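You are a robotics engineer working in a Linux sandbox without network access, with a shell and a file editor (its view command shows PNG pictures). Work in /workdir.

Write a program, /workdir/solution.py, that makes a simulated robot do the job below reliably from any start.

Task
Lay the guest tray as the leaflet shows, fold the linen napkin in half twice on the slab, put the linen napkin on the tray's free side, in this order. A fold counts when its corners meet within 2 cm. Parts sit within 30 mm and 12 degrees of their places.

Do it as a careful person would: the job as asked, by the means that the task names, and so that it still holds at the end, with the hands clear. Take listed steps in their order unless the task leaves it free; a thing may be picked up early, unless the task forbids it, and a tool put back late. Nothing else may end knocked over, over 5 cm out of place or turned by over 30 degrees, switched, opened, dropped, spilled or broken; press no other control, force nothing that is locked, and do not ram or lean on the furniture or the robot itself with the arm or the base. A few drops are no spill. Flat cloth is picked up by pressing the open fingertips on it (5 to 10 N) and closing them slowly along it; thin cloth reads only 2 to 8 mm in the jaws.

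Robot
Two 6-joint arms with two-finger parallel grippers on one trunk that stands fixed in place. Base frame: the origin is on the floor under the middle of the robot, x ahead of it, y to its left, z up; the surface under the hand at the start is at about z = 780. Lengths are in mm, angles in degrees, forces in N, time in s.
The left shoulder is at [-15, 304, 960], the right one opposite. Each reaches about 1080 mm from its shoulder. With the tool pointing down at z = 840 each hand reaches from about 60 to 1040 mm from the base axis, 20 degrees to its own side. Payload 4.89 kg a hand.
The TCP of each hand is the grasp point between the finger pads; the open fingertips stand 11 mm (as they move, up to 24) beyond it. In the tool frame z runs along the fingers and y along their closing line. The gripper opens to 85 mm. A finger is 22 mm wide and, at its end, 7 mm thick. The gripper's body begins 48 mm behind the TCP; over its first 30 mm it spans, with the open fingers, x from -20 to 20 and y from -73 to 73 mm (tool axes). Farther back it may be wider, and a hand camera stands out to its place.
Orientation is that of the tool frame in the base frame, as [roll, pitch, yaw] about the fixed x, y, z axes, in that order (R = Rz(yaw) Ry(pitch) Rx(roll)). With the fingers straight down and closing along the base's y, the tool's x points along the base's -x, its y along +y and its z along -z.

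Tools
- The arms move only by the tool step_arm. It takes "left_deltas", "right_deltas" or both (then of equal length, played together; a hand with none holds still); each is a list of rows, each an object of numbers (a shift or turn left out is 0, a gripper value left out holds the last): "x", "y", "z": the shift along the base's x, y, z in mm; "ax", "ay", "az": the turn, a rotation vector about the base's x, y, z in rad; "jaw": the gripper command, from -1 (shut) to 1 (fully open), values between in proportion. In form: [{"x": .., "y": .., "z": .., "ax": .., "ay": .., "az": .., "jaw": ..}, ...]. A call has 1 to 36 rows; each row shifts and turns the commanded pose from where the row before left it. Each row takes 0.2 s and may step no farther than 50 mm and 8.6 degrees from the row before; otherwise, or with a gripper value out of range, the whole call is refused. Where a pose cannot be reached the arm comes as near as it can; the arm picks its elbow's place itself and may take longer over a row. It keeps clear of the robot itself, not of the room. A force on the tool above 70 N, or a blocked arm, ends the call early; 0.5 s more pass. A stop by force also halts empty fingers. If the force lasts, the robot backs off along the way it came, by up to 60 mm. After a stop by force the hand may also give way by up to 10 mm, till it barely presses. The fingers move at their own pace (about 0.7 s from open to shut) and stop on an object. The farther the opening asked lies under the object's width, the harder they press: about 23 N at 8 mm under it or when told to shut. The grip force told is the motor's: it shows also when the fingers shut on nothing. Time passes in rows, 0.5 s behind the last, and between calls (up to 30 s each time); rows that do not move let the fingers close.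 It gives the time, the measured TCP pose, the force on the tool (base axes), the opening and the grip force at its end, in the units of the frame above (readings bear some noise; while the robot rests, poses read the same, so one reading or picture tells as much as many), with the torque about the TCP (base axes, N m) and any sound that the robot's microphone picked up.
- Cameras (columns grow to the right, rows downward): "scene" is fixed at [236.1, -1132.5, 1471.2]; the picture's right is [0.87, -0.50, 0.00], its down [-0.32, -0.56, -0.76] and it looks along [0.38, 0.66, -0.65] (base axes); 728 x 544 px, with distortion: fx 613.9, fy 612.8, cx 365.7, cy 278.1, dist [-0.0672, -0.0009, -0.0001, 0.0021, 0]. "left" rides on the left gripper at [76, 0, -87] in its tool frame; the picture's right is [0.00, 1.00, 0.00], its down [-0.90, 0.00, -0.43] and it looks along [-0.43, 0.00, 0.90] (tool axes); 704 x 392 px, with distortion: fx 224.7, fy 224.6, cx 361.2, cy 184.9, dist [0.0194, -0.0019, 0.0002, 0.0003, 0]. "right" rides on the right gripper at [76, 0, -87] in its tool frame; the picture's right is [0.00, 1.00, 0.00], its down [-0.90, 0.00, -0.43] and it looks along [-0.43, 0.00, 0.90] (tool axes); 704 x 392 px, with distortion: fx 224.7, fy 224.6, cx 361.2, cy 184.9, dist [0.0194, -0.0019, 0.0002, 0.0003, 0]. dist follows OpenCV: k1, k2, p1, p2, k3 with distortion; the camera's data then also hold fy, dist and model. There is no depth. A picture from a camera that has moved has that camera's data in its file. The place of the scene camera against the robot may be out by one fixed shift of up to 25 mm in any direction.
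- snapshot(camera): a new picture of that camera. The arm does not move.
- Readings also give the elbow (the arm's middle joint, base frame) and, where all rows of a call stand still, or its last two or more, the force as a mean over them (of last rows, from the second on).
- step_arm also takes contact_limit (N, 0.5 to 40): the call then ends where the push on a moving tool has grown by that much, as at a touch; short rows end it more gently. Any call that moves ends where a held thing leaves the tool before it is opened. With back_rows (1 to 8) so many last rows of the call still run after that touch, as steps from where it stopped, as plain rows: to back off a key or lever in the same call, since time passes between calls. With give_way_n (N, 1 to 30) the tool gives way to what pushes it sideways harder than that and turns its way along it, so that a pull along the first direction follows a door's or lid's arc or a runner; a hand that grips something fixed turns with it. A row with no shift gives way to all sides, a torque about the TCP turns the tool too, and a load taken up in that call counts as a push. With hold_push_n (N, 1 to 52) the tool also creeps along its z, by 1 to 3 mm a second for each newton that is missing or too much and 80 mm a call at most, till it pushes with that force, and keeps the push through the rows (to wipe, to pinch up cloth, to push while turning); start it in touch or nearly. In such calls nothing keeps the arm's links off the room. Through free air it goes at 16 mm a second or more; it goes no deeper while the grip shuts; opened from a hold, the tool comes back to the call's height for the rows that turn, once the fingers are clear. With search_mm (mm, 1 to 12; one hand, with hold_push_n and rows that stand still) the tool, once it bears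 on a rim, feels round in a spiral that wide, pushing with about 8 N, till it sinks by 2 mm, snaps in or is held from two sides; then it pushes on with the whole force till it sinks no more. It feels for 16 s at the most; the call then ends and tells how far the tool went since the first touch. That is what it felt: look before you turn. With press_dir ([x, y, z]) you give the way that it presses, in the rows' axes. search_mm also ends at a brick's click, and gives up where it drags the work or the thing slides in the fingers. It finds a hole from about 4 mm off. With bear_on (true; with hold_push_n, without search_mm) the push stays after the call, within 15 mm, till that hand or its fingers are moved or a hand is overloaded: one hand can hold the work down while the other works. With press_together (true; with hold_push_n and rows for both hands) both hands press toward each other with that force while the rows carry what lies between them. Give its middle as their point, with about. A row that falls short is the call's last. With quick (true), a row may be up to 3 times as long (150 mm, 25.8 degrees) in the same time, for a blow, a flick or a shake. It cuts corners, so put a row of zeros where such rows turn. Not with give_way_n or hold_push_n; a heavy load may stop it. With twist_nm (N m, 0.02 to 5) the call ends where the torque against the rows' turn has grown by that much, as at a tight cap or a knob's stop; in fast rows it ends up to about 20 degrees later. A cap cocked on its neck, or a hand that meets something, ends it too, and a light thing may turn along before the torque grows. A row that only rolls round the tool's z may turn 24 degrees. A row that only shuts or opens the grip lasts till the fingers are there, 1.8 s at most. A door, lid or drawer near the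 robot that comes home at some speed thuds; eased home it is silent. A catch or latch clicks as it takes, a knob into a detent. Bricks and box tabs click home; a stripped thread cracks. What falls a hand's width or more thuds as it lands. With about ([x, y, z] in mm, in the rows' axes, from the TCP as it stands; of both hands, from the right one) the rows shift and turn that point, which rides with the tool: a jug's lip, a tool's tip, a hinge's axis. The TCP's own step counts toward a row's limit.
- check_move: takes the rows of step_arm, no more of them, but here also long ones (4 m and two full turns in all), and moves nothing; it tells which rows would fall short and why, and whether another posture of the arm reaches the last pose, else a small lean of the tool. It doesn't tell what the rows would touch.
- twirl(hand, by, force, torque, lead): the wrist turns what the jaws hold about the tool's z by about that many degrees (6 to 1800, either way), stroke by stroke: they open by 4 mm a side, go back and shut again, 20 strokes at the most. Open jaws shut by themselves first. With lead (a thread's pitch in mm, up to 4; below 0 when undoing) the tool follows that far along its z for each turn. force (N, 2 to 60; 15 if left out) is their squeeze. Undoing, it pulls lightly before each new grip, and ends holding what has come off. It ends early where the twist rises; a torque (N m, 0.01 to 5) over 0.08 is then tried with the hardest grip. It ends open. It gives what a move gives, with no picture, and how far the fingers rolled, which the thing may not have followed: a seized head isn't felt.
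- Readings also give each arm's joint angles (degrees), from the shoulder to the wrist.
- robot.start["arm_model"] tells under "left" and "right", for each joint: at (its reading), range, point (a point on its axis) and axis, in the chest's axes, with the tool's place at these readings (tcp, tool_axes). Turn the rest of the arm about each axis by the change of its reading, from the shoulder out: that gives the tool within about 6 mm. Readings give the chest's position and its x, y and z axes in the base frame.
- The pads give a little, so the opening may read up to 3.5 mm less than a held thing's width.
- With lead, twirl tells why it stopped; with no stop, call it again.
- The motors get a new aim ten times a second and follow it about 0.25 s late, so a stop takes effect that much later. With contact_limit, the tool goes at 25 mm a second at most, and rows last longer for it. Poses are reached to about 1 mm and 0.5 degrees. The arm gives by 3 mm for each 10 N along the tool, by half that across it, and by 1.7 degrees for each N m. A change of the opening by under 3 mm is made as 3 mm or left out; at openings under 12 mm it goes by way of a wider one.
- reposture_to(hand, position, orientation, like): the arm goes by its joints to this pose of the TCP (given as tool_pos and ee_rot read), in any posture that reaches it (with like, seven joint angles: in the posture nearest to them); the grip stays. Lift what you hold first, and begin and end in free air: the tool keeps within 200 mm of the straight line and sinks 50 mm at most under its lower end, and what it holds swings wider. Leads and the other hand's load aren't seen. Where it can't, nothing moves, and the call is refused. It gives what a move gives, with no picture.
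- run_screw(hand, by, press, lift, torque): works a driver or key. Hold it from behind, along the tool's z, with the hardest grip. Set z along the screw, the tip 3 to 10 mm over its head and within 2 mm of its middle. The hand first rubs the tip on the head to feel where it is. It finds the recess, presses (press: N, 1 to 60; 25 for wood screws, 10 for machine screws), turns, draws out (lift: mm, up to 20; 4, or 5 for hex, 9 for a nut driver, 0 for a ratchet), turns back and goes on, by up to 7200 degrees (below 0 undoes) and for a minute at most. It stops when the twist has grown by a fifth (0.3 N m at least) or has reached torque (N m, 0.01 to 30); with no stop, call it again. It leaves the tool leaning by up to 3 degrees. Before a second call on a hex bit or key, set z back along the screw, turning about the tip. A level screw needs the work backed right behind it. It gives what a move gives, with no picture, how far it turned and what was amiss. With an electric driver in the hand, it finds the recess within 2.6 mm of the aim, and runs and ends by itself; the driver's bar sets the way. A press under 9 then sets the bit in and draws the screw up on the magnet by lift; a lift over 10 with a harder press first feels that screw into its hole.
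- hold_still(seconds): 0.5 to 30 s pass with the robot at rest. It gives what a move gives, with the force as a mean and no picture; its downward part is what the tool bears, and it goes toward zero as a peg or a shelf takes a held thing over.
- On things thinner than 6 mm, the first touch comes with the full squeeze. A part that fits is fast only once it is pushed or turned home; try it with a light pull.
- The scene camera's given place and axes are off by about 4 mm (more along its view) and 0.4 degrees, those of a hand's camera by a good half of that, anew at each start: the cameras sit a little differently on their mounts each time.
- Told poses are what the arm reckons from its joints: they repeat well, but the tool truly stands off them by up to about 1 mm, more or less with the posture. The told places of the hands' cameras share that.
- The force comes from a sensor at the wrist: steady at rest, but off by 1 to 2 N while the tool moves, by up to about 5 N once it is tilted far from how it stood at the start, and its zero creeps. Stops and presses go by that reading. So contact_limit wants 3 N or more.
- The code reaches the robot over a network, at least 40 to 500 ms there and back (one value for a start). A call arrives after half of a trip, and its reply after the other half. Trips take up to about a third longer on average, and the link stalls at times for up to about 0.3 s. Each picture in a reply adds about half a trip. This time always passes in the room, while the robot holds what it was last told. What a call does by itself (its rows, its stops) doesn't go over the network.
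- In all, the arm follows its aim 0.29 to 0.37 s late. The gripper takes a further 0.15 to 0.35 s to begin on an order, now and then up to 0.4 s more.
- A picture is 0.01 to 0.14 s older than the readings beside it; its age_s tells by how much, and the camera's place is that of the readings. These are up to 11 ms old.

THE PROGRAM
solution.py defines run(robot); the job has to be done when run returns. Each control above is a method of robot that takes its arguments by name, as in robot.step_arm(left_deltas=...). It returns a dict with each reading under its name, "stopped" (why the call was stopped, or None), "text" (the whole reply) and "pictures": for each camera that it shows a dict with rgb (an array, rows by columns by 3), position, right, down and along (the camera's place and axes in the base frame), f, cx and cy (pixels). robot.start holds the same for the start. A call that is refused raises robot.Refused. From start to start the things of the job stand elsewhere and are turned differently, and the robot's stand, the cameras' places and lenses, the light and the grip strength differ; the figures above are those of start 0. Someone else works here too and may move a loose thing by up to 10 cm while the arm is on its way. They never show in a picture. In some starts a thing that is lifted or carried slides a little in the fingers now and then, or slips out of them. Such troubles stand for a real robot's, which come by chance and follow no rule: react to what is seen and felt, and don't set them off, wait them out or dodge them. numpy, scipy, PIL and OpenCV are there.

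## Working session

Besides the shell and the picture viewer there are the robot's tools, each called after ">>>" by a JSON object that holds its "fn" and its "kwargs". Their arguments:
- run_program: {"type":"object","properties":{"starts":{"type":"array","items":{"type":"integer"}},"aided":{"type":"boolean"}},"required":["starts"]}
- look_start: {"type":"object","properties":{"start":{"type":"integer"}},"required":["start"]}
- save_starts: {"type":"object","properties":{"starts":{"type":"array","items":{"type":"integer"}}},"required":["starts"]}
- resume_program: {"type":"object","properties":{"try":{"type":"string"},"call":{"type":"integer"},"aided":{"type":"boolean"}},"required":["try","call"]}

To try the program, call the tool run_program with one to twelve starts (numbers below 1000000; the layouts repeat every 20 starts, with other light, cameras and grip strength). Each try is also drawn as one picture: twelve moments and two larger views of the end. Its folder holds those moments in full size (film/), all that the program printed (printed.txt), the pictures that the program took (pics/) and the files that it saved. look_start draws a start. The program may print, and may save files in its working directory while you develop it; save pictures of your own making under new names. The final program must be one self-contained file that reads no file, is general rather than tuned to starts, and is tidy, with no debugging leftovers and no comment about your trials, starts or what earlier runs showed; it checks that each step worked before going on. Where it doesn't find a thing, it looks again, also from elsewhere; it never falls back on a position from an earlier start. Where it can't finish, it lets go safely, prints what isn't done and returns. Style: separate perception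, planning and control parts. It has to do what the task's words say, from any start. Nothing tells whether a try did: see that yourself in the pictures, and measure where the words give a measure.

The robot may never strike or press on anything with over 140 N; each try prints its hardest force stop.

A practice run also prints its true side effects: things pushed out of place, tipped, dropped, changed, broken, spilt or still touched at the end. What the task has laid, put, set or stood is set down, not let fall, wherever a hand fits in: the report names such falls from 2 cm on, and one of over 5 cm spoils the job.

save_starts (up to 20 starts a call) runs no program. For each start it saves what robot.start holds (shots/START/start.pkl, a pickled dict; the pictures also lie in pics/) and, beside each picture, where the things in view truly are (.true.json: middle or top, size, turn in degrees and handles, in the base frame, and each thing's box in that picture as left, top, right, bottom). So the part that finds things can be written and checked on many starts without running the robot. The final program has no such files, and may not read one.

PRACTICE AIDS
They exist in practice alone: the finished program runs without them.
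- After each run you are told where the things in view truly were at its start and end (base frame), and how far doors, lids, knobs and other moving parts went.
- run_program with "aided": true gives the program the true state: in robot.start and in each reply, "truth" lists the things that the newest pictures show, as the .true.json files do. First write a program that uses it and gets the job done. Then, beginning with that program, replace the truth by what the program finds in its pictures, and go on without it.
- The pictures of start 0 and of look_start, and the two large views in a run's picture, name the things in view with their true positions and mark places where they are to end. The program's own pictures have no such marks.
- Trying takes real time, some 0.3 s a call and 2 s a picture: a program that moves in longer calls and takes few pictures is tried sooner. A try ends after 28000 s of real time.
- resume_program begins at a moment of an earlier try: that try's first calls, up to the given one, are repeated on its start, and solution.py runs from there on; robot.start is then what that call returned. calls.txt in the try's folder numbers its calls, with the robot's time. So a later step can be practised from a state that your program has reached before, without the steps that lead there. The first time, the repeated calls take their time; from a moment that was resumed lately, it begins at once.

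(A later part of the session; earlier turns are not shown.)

View /workdir/tmp/a.png

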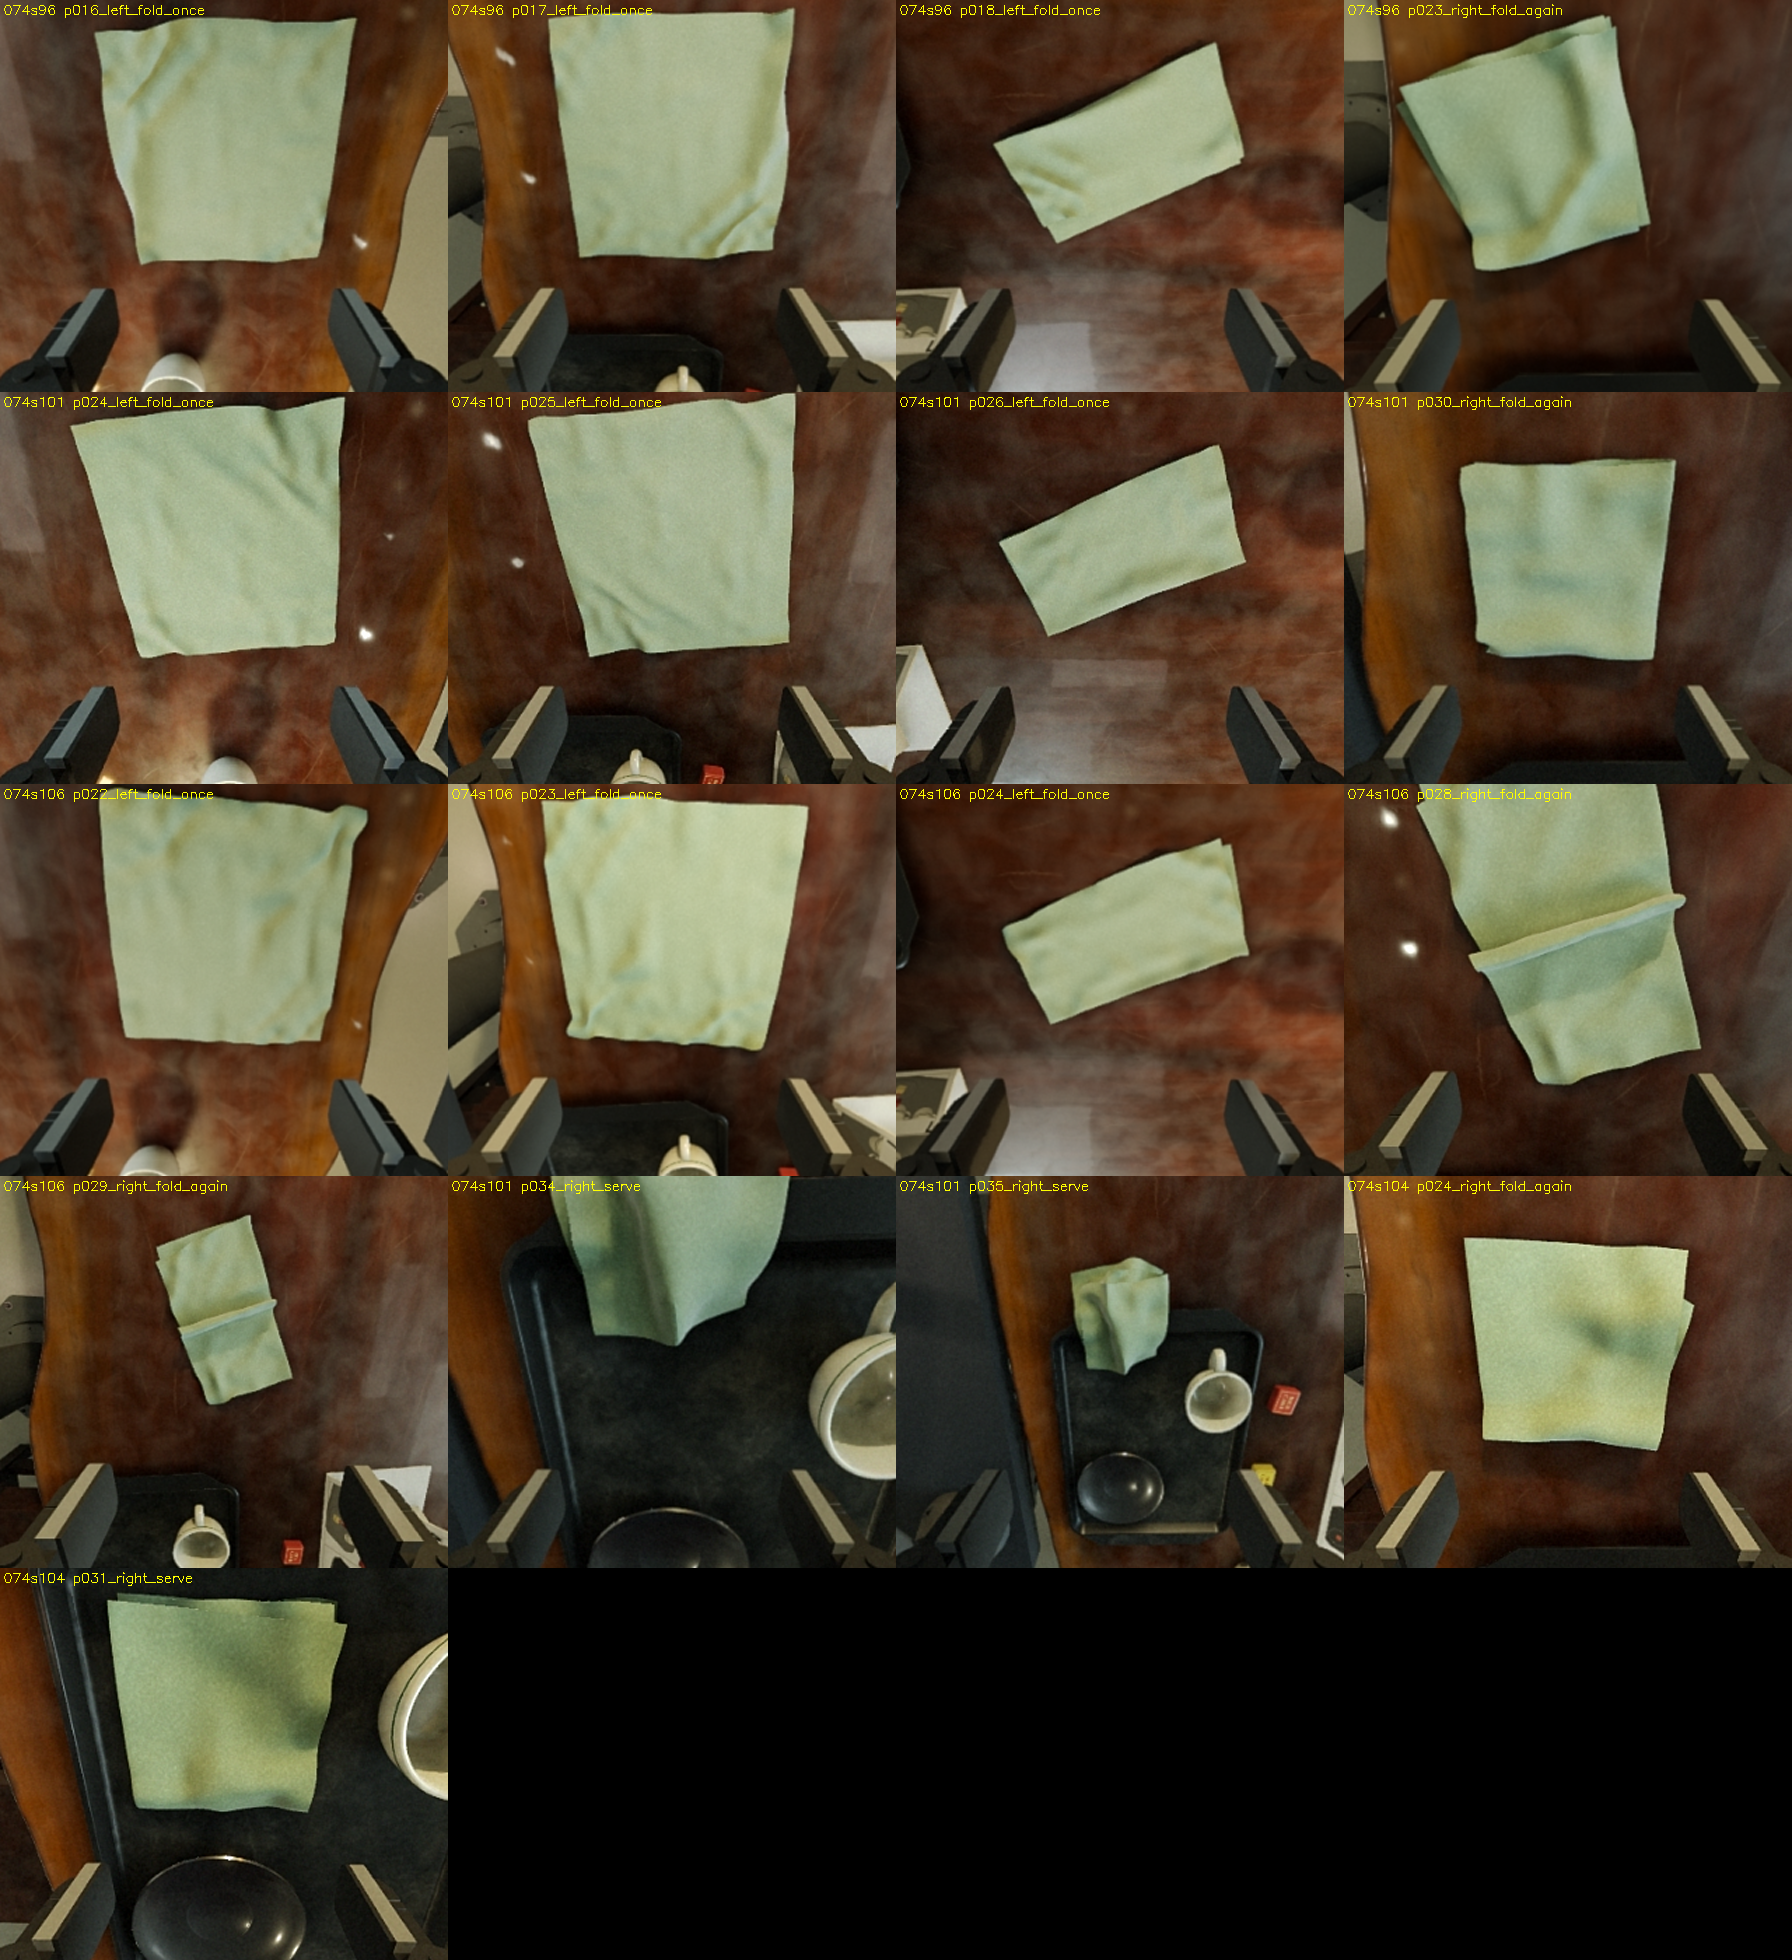

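```bash
cd /workdir; cat src/d_planning.py
```

```text
# ---------------------------------------------------------------- planning: arms and room

SIDES = {"left": 1, "right": -1}
CAMERA = np.array([76.0, 0.0, -87.0])
TRAVEL_LEVEL = SLAB + 120
GRIPPER_BALLS = np.array([
    (0, 0, 8, 17), (0, 22, -22, 22), (0, -22, -22, 22), (0, 45, -50, 22), (0, -45, -50, 22),
    (0, 48, -80, 24), (0, -48, -80, 24), (0, 0, -75, 30), (0, 0, -115, 40), (50, 0, -100, 22),
    (80, 0, -97, 28), (-38, 0, -100, 24), (0, 0, -160, 44), (0, 0, -200, 44), (0, 0, -245, 50)], float)
# Upright cylinders round a thing: offset along its turn, radius, height.
POSTS = {"cup": [(0, 46, 63), (60, 13, 56)], "creamer": [(0, 28, 66), (20, 12, 66)], "saucer": [(0, 76, 20)],
         "tea cake": [(-4, 24, 22), (4, 24, 22)], "rice cake": [(-4, 24, 22), (4, 24, 22)], "napkin": [(0, 120, 50)]}


def shoulder(hand):
    return np.array([60.0, 420.0 * SIDES[hand], 960.0])


def wrist_and_heading(hand, p):
    wrist = drawn_back(p, 242)[:3]
    out = (wrist - shoulder(hand))[:2]
    return wrist, bearing(out) + SIDES[hand] * np.degrees(np.arcsin(134 / max(length(out), 134)))


def unwound(hand, p):
    """The same pose, its yaw counted within the range of the last joint."""
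    heading = wrist_and_heading(hand, p)[1]
    return np.r_[p[:3], heading + wrap(p[3] - heading), p[4:]]


def arm_shape(hand, p):
    """Balls (x, y, z, radius) that cover the arm, and the slack to the limits of its reach."""
    axes, base = tool_axes(p), shoulder(hand)
    wrist, heading = wrist_and_heading(hand, p)
    ahead, across = at_height(towards([heading, heading + 90]), 0.0)
    offset = np.cross(axes[:, 2], across)
    knee = wrist - 100 * offset / length(offset)
    far, high = (knee - base) @ ahead, knee[2] - base[2]
    span = np.hypot(far, high)
    rise = np.arctan2(high, far) + np.arccos(np.clip((425 ** 2 + span ** 2 - 392 ** 2) / (850 * span), -1, 1))
    elbow, out = base + 425 * (np.cos(rise) * ahead + np.sin(rise) * UP), SIDES[hand] * across
    links = [(base - 138 * out, elbow - 138 * out, 58, 10), (elbow - 7 * out, knee + 127 * out, 48, 10),
             (knee + 127 * out, knee, 46, 4), (knee, wrist, 46, 4)]
    balls = [np.linspace(np.r_[start, radius], np.r_[end, radius], count) for start, end, radius, count in links]
    balls.append(np.c_[p[:3] + GRIPPER_BALLS[:, :3] @ axes.T, GRIPPER_BALLS[:, 3]])
    wound = p[3] - heading + wrap(bearing(-offset @ axes) - p[3] + heading)
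    return np.vstack(balls), min(805 - span, span - 172, 3 * (172 - abs(wound)))


def slack(hand, p):
    return arm_shape(hand, p)[1]


def gripper_points(p, opening):
    tip, half = finger_reach(opening), opening / 2
    quarter = [(11, half, tip), (11, half + 7, tip), (11, half + 13, tip - 20), (15, half + 22, tip - 32),
               (19, half + 30, tip - 42), (19, 71, -70), (19, 71, -92), (19, 0, -48)]
    points = [(sx * x, sy * y, z) for x, y, z in quarter for sx in (-1, 1) for sy in (-1, 1)]
    return p[:3] + np.array(points + list(product((-55, 60, 100), (-21, 21), (-80, -118)))) @ tool_axes(p).T


def clearance(points, things):
    """How far each point keeps from the things."""
    room = np.full(points.shape[:-1], 300.0)
    for thing in things:
        u, v = np.moveaxis(thing.local(points[..., :2]), -1, 0)
        z = points[..., 2] - thing.foot
        if thing.kind == "leaflet":
            solids = [(abs(u) - 212, z - 267, 0.47 * z - 0.88 * v, v - 300)]
        elif thing.kind == "tray":
            solids = [(abs(u) - 216, abs(v) - 152, z - 23, np.minimum(170 - abs(u), 132 - abs(v)))]
        elif thing.kind == "surroundings":
            solids = [(565 - u, z - 320), (u + 745, z - 110), (560 - v, z - 110)]
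        else:
            solids = [(np.hypot(u - offset, v) - radius, z - top) for offset, radius, top in POSTS[thing.kind]]
        room = np.min([room] + [np.max(solid, 0) for solid in solids], 0)
    return room


def room_at(poses, things, opening):
    """The least of the hands' clearance, the arms' slack and the gap between the arms."""
    rooms, shapes = [], []
    for hand, p in poses.items():
        balls, spare = arm_shape(hand, p)
        links = np.vstack([balls[:-len(GRIPPER_BALLS)], balls[-3:]])
        rooms += [spare, clearance(gripper_points(p, opening), things).min(),
                  (np.minimum(clearance(links[:, :3], things), links[:, 2] - SLAB) - links[:, 3]).min()]
        shapes.append(balls)
    if len(shapes) == 2:
        a, b = shapes
        rooms.append((length(a[:, None, :3] - b[:, :3]) - a[:, 3:] - b[:, 3]).min())
    return min(rooms)


def in_steps(paths, step, turn):
    """Paths of equally many poses, cut into rows that are short enough for all hands."""
    paths = np.array(paths)
    legs = np.diff(paths, axis=1)
    counts = np.maximum(length(legs[..., :3]) / step, length(legs[..., 3:]) / turn).max(0)
    rows = [np.linspace(paths[:, i], paths[:, i + 1], max(2, 1 + int(np.ceil(count))))[1:]
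            for i, count in enumerate(counts) if count > 1e-6 or i == len(counts) - 1]
    return np.concatenate([paths[None, :, 0]] + rows).swapaxes(0, 1)


def room_along(paths, things, opening):
    """The least room on the way, after its first pose."""
    rows = in_steps(list(paths.values()), 60, 25).swapaxes(0, 1)[1:]
    return min(room_at(dict(zip(paths, row)), things, opening) for row in rows)


def transit(starts, goals, things, opening):
    """Ways for both empty hands: up, across and down, with a bend where the straight way is barred."""
    best, best_room = None, -np.inf
    for back, up, aside in ((0, 0, 0), (80, 0, 0), (-80, 60, 0), (0, 60, 120), (160, 60, 0), (80, 160, 0)):
        paths = {}
        for hand in HANDS:
            if hand not in goals:
                paths[hand] = [starts[hand]] * 5
                continue
            first, last = (at_level(p, max(p[2], TRAVEL_LEVEL)) for p in (starts[hand], goals[hand]))
            middle = shifted((first + last) / 2, (-back, aside * SIDES[hand], up))
            paths[hand] = [starts[hand], first, middle, last, goals[hand]]
        room = room_along({hand: path[1:4] for hand, path in paths.items()}, things, opening)
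        if room > best_room:
            best, best_room = {hand: paths[hand][1:] for hand in goals}, room
        if room > 4:
            break
    return best, best_room


def within_reach(hand, pose_for, xy):
    """The first of ever more leaning poses that the arm reaches."""
    out = towards(bearing(xy - shoulder(hand)[:2]))
    poses = [pose_for(lean * out) for lean in (0, 8, -8, 16, -16, 24, 32, 40, 48)]
    return max(poses, key=lambda p: min(slack(hand, p), 12))


def viewpoint(hand, xy, distance, ahead=0.13, yaw=0.0):
    """A pose from which the hand's camera shows a point on the slab clear of the fingers."""
    def pose_for(lean):
        p = pose(xy, SLAB, yaw, lean)
        return shifted(p, -tool_axes(p) @ (CAMERA + distance * np.array([-ahead, 0, 1])))
    return within_reach(hand, pose_for, xy)


def resting_pose(hand):
    return pose((420, 540 * SIDES[hand]), SLAB + 330)


# ---------------------------------------------------------------- planning: the parts

TRAY_FLOOR = SLAB + 3
# The leaflet's steps: the part, its place on the tray (to the right, to the back) and its turn.
LEAFLET = {"cup 1": ((-97, 85), 180), "cup 2": ((31, 85), 180), "creamer": ((126, 89), -90),
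           "saucer": ((88, -53), 0), "tea cake": ((88, -53), 0), "rice cake": ((88, -53), 0)}
STANDS_ON = {"tea cake": "saucer", "rice cake": "tea cake"}
FREE_SIDE = (-85, -48)
# How far a part that stands on another has its foot above that one's.
BEARS = {"saucer": 6, "tea cake": 22}


@dataclass
class Grip:
    """How a part is held: poses in its own frame with their costs, and the jaws' openings."""
    holds: list
    wide: float
    loose: float
    thickness: tuple
    radius: float
    slide: float = 0.0


def saucer_hold(side, flip):
    rim = pose(75 * towards(side), 19, side + flip, -50 * towards(side))
    return shifted(drawn_back(rim, 11), -5 * at_height(np.cos(np.radians(50)) * towards(side), -np.sin(np.radians(50))))


CAKE_GRIP = Grip([(pose((0, 0), 28, yaw), 0 if yaw % 180 else 12) for yaw in (90, -90, 0, 180)], 58, 52, (28, 46), 38)
GRIPS = {
    "cup": Grip([(pose(42 * towards(side), 65, side + flip, roll * towards(side + 90) - 7 * towards(side)),
                  abs(roll) / 4 + 5 * (abs(side) < 90))
                 for side in (180, 150, -150, 120, -120, 90, -90, 60, -60) for flip in (90, -90) for roll in (0, 22, -22)],
                28, 20, (3, 13), 72),
    "creamer": Grip([(pose((0, 0), 48, yaw + flip), abs(yaw) / 20) for yaw in range(-50, 51, 10) for flip in (0, 180)],
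                    72, 64, (44, 60), 40),
    "saucer": Grip([(saucer_hold(side, flip), 0) for side in range(0, 360, 30) for flip in (90, -90)],
                   22, 22, (2.5, 13), 76, slide=22),
    "tea cake": CAKE_GRIP,
    "rice cake": CAKE_GRIP,
}


def held_pose(hand, thing, hold):
    lean = thing.point(*hold[4:]) - thing.xy
    return unwound(hand, pose(thing.point(*hold[:2]), thing.foot + hold[2], thing.turn + hold[3], lean))


def route(start, goal, level, radius, things):
    """The corners of a short way for a round thing whose foot passes at that level, and its room."""
    tall = [t for t in things if t.kind in POSTS and clearance(at_height(t.xy, level - 6), [t]) < 0]
    nodes = np.vstack([start, goal] + [t.xy + (POSTS[t.kind][0][1] + radius + margin) * towards(np.arange(0, 360, 45))
                                       for t in tall for margin in (25, 65)])
    marks = np.linspace(*np.broadcast_arrays(nodes[:, None], nodes), 24)
    room = clearance(at_height(marks, level), tall + [t for t in things if t.kind in ("leaflet", "surroundings")]) - radius
    cost = (length(nodes[:, None] - nodes) + 20) * (1 + (np.clip(22 - room, 0, None) / 5) ** 2).mean(0)
    after, way = shortest_path(cost, indices=1, return_predecessors=True)[1], [0]
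    while way[-1] != 1:
        way.append(after[way[-1]])
    return nodes[way], room[:, way[:-1], way[1:]].min() - min(room[0, 0, 0], room[0, 1, 1], 0)


def ways_to_hold(thing, goal, things):
    """Hands and holds that have room both at the thing and at its goal, best first."""
    grip, options = GRIPS[thing.kind], []
    turns = thing.turn + np.array([0, 30, -30, 60, -60]) if thing.kind == "saucer" else [goal.turn]
    for hand, (hold, cost) in product(HANDS, grip.holds):
        first = held_pose(hand, thing, hold)
        first_room = min(room_at({hand: first}, things, grip.wide), slack(hand, raised(first, 60)))
        for turn in turns if first_room > 0 else ():
            last = held_pose(hand, replace(goal, turn=turn), hold)
            rooms = np.minimum([first_room, room_at({hand: last}, things, grip.loose)], 16)
            twist = abs(last[3] - first[3]) + abs(first[3]) + abs(last[3])
            if rooms.min() > 0:
                options.append((rooms.min() + rooms.mean() - cost - twist / 40, hand, hold, first, last))
    return [option[1:] for option in sorted(options, key=lambda option: -option[0])]


def plan_carry(thing, goal, things):
    """The hand, and its poses from the grasp, by a low way round the others, to the release."""
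    grip = GRIPS[thing.kind]
    things = [t for t in things if t.kind not in BEARS or min(length(t.xy - thing.xy), length(t.xy - goal.xy)) > 45]
    options = ways_to_hold(thing, goal, things)
    for level in (max(SLAB + 40, goal.foot + 17, thing.foot + 17), SLAB + 85):
        corners, room = route(thing.xy, goal.xy, level, grip.radius, things)
        marks = np.r_[0, np.cumsum(length(np.diff(corners, axis=0)) + 1)]
        for hand, hold, first, last in options[:8] if room >= 0 else ():
            turn = last[3] - first[3]
            shares = np.linspace(0, 1, 2 + int(max(marks[-1] / 28, abs(turn) / 6.5)))
            xy = np.stack([np.interp(shares * marks[-1], marks, axis) for axis in corners.T], -1)
            way = [held_pose(hand, Thing(thing.kind, p, thing.turn + share * turn, level), hold)
                   for p, share in zip(xy, shares)]
            if room_along({hand: [first] + way}, things, grip.loose) > 0:
                return hand, [first] + way + [last]
    raise Failure(f"no room to take the {thing.kind} to its place")
```

```bash
cd /workdir; cat src/g_tray.py
```

```text
# ---------------------------------------------------------------- the job: laying the tray

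CONVINCING = {"tray": 0.5, "leaflet": 0.4, "cup": 0.55, "creamer": 0.42, "saucer": 0.55, "tea cake": 0.4, "rice cake": 0.4}
SYMMETRY = {"cup": 360, "creamer": 360, "saucer": 1, "tea cake": 180, "rice cake": 180}
# Where the camera looks for things, from the middle of the tray.
SEARCH_SPOTS = ([(40, 280), (230, -180), (-40, -360)], [(0, 0), (260, 220), (-110, 400), (380, -330)])


class Table:
    """What stands where on the slab, kept up to date by looking."""

    def __init__(self, arms):
        self.arms, self.known, self.overviews = arms, {}, {}

    @property
    def tray(self):
        return self.known["tray"]

    def things(self, but=None):
        return [thing for name, thing in self.known.items() if name != but]

    def look_at(self, xy, distance, hand=None, **manner):
        hand = hand or ("left" if xy[1] > -30 else "right")
        self.arms.travel({hand: viewpoint(hand, np.asarray(xy, float), distance, **manner)}, self.things())
        return self.arms.look(hand)

    def find_tray(self):
        spots = [self.tray.xy] if "tray" in self.known else []
        for spot in spots + [np.array(p) for p in ((500, -310), (500, 0), (500, -620), (750, -310), (500, 310))]:
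            for rough in find([self.look_at(spot, 540, ahead=0.22)], "tray", spot, (160, 220))[:1]:
                self.known["tray"] = rough
                if rough.score > 0.25 and self.confirm_tray():
                    return
        raise Failure("the tray is not to be seen")

    def confirm_tray(self):
        tray = refine([self.look_at(self.tray.xy, 420, ahead=0.2)], self.tray)
        if tray.score > 0.35 and length(tray.xy - self.tray.xy) < 25:
            self.known["tray"], self.known["surroundings"] = tray, replace(tray, kind="surroundings")
        return self.tray is tray

    def check_tray(self):
        """Look at the tray again; where it has been moved, what stands on it has moved along."""
        before = self.tray
        riding = {name: thing for name, thing in self.known.items() if thing.kind in POSTS and self.on_tray(thing.xy)}
        if not self.confirm_tray():
            self.find_tray()
        if length(self.tray.xy - before.xy) > 8:
            for name, thing in riding.items():
                self.known[name] = replace(thing, xy=self.tray.point(*before.local(thing.xy)),
                                           turn=thing.turn + self.tray.turn - before.turn)

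    def find_leaflet(self):
        for aside in (20, 180, -140):
            self.arms.travel({"right": pose(self.tray.xy + (90, aside), SLAB + 340, 0, (45, 0))}, self.things())
            found = find([self.arms.look("right")], "leaflet", self.tray.xy + (320, aside + 30), (110, 160))
            if found and found[0].score > CONVINCING["leaflet"]:
                self.known["leaflet"] = found[0]
                return

    def on_tray(self, xy, margin=0.0):
        return (abs(self.tray.local(xy)) < np.array([216, 152]) + margin).all(-1)

    def is_slab(self, xy):
        """Whether points lie on the stretch of slab round the tray, where the job's things can be."""
        bounds = [thing for thing in self.things() if thing.kind in ("leaflet", "surroundings")]
        return (clearance(at_height(xy, SLAB + 10), bounds) > 8) & (xy[..., 0] > self.tray.xy[0] - 260)

    def foot_at(self, xy, name):
        """The height of what a part at this point stands on."""
        feet = [thing.foot + BEARS[thing.kind] for thing in self.things(name)
                if "cake" in name and thing.kind in BEARS and length(thing.xy - xy) < 35]
        return max(feet + [TRAY_FLOOR if self.on_tray(xy) else SLAB])

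    def is_taken(self, thing, name):
        """Whether another known thing stands where this one was seen."""
        others = [t for t in self.things(name) if t.kind in POSTS and not ("cake" in name and t.kind in BEARS)]
        return clearance(at_height(thing.xy, SLAB + 10), others) < 5

    def candidates(self, view, name, middle, extent, foot):
        kind = name.rstrip(" 12")
        feet = (SLAB, TRAY_FLOOR) if kind == "saucer" else (foot,)
        found = [thing for foot in feet for thing in find([view], kind, middle, extent, foot, self.is_slab)]
        found = [refine([view], replace(thing, foot=self.foot_at(thing.xy, name))) for thing in found
                 if kind != "saucer" or self.on_tray(thing.xy) == (thing.foot > SLAB)]
        return sorted((thing for thing in found if not self.is_taken(thing, name)), key=lambda thing: -thing.score)

    def examine(self, name, guess):
        """Look closely for a part where it is thought to be; True if it is there or near."""
        for _ in range(2):
            view = self.look_at(guess.xy, 230 + guess.foot - SLAB)
            found = self.candidates(view, name, guess.xy, 125, guess.foot)
            if not found or found[0].score < 0.7 * CONVINCING[guess.kind]:
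                return False
            off, guess = length(found[0].xy - guess.xy), found[0]
            if off < 35:
                break
        if guess.score < CONVINCING[guess.kind]:
            return False
        if guess.kind == "cup":
            guess.turn = handle_turn(view, guess)[0]
        self.known[name] = guess
        return True

    def overview(self, spot):
        key = tuple(np.round(spot))
        if key not in self.overviews:
            self.overviews[key] = self.look_at(spot, 430, ahead=0.2)
        return self.overviews[key]

    def search(self, name, *spots):
        """Look over the slab from more and more places until the thing is found."""
        self.known.pop(name, None)
        for group in [spots] + [self.tray.xy + offsets for offsets in SEARCH_SPOTS]:
            if name == "napkin":
                found = [napkin_silhouette(self.overview(spot), spot, 300, allowed=self.is_slab) for spot in group]
                if any(found):
                    self.known[name] = Thing(name, max(filter(None, found), key=lambda seen: seen.area).centre)
                    return
                continue
            found = [thing for spot in group for thing in self.candidates(self.overview(spot), name, spot, (200, 260), SLAB)]
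            for thing in sorted(found, key=lambda thing: -thing.score)[:3]:
                if thing.score > 0.7 * CONVINCING[thing.kind] and self.examine(name, thing):
                    return
        raise Failure(f"the {name} is not to be seen")

    def locate(self, name, *spots):
        self.overviews.clear()
        if not any(self.examine(name, replace(self.known[name], xy=spot, foot=self.foot_at(spot, name))) for spot in spots):
            self.search(name, *spots)

    def calibrate(self, hand, thing):
        """See a thing from two opposite sides: half the difference is the camera's offset on its mount."""
        first, second = (refine([self.look_at(thing.xy, 240, hand, yaw=yaw * SIDES[hand])], thing) for yaw in (90, -90))
        if min(first.score, second.score) > 0.5:
            self.arms.camera_offsets[hand] += at_height(second.xy - first.xy, 0.0) / 2 @ tool_axes(self.arms.pose(hand))
        return replace(thing, xy=(first.xy + second.xy) / 2)

    def survey(self):
        self.find_tray()
        self.find_leaflet()
        self.search("napkin")
        self.search("saucer")
        for hand in HANDS:
            self.known["saucer"] = self.calibrate(hand, self.known["saucer"])
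        for name in ("cup 1", "cup 2", "creamer", "tea cake", "rice cake"):
            self.search(name)
        cups = sorted((self.known["cup 1"], self.known["cup 2"]), key=lambda cup: self.tray.local(cup.xy)[0])
        self.known["cup 1"], self.known["cup 2"] = cups


def goal_of(table, name):
    """Where the leaflet wants a part; the cakes go on the middle of what bears them."""
    place, turn = LEAFLET[name]
    xy = table.known[STANDS_ON[name]].xy if name in STANDS_ON else table.tray.point(*place)
    return Thing(table.known[name].kind, xy, table.tray.turn + turn, table.foot_at(xy, name))


def is_laid(table, name, distance, angle):
    thing, goal = table.known[name], goal_of(table, name)
    return length(thing.xy - goal.xy) < distance and abs(wrap(thing.turn - goal.turn, SYMMETRY[thing.kind])) < angle


def carry_part(arms, table, name):
    """One try at taking a part to its place. Returns the points near which it should now be."""
    thing, goal, things = table.known[name], goal_of(table, name), table.things(name)
    grip = GRIPS[thing.kind]
    hand, (grasp, *way, release) = plan_carry(thing, goal, things)
    arms.travel({hand: raised(drawn_back(grasp, grip.slide), 58)}, table.things(), grip.wide)
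    seen = refine([arms.look(hand)], thing)
    if seen.score < 0.25 or length(seen.xy - thing.xy) > 10:
        return [thing.xy]
    grasp, way[0] = (shifted(p, at_height(seen.xy - thing.xy, 0.0)) for p in (grasp, way[0]))

    def is_held():
        return grip.thickness[0] < arms.opening(hand) < grip.thickness[1]

    def let_go(opening):
        arms.grip([hand], opening)
        arms.withdraw([hand], grip.slide)

    if arms.move({hand: [drawn_back(grasp, grip.slide), grasp]}, step=5, contact_limit=6):
        arms.grip([hand], 0)
    if not is_held() or abs(arms.opening(hand) - grip.wide) < 4:
        let_go(grip.wide)
        return [thing.xy]
    arms.move({hand: way}, step=32)
    if not is_held():
        lost = arms.pose(hand)[:2] + thing.xy - grasp[:2]
        let_go(grip.wide)
        return [lost, thing.xy]
    if arms.move({hand: [way[-1], raised(release, 12)]}, step=5, contact_limit=5):
        arms.move({hand: [raised(release, -8)]}, step=2, contact_limit=4)
    let_go(grip.loose)
    return [goal.xy]


def lay_part(arms, table, name):
    for attempt in range(7):
        if is_laid(table, name, *((12, 6) if attempt < 3 else (22, 10))):
            return
        table.check_tray()
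        table.locate(name, *carry_part(arms, table, name))
    if not is_laid(table, name, 28, 12):
        raise Failure(f"the {name} is not in its place")


def lay_tray(arms, table):
    table.survey()
    for name in LEAFLET:
        lay_part(arms, table, name)


def check_laid_tray(arms, table):
    """Look at the parts that nothing covers once more, and put back one that has left its place."""
    table.check_tray()
    for name in [name for name in LEAFLET if name not in STANDS_ON.values()]:
        table.locate(name, table.known[name].xy)
        if not is_laid(table, name, 24, 11):
            lay_part(arms, table, name)
```

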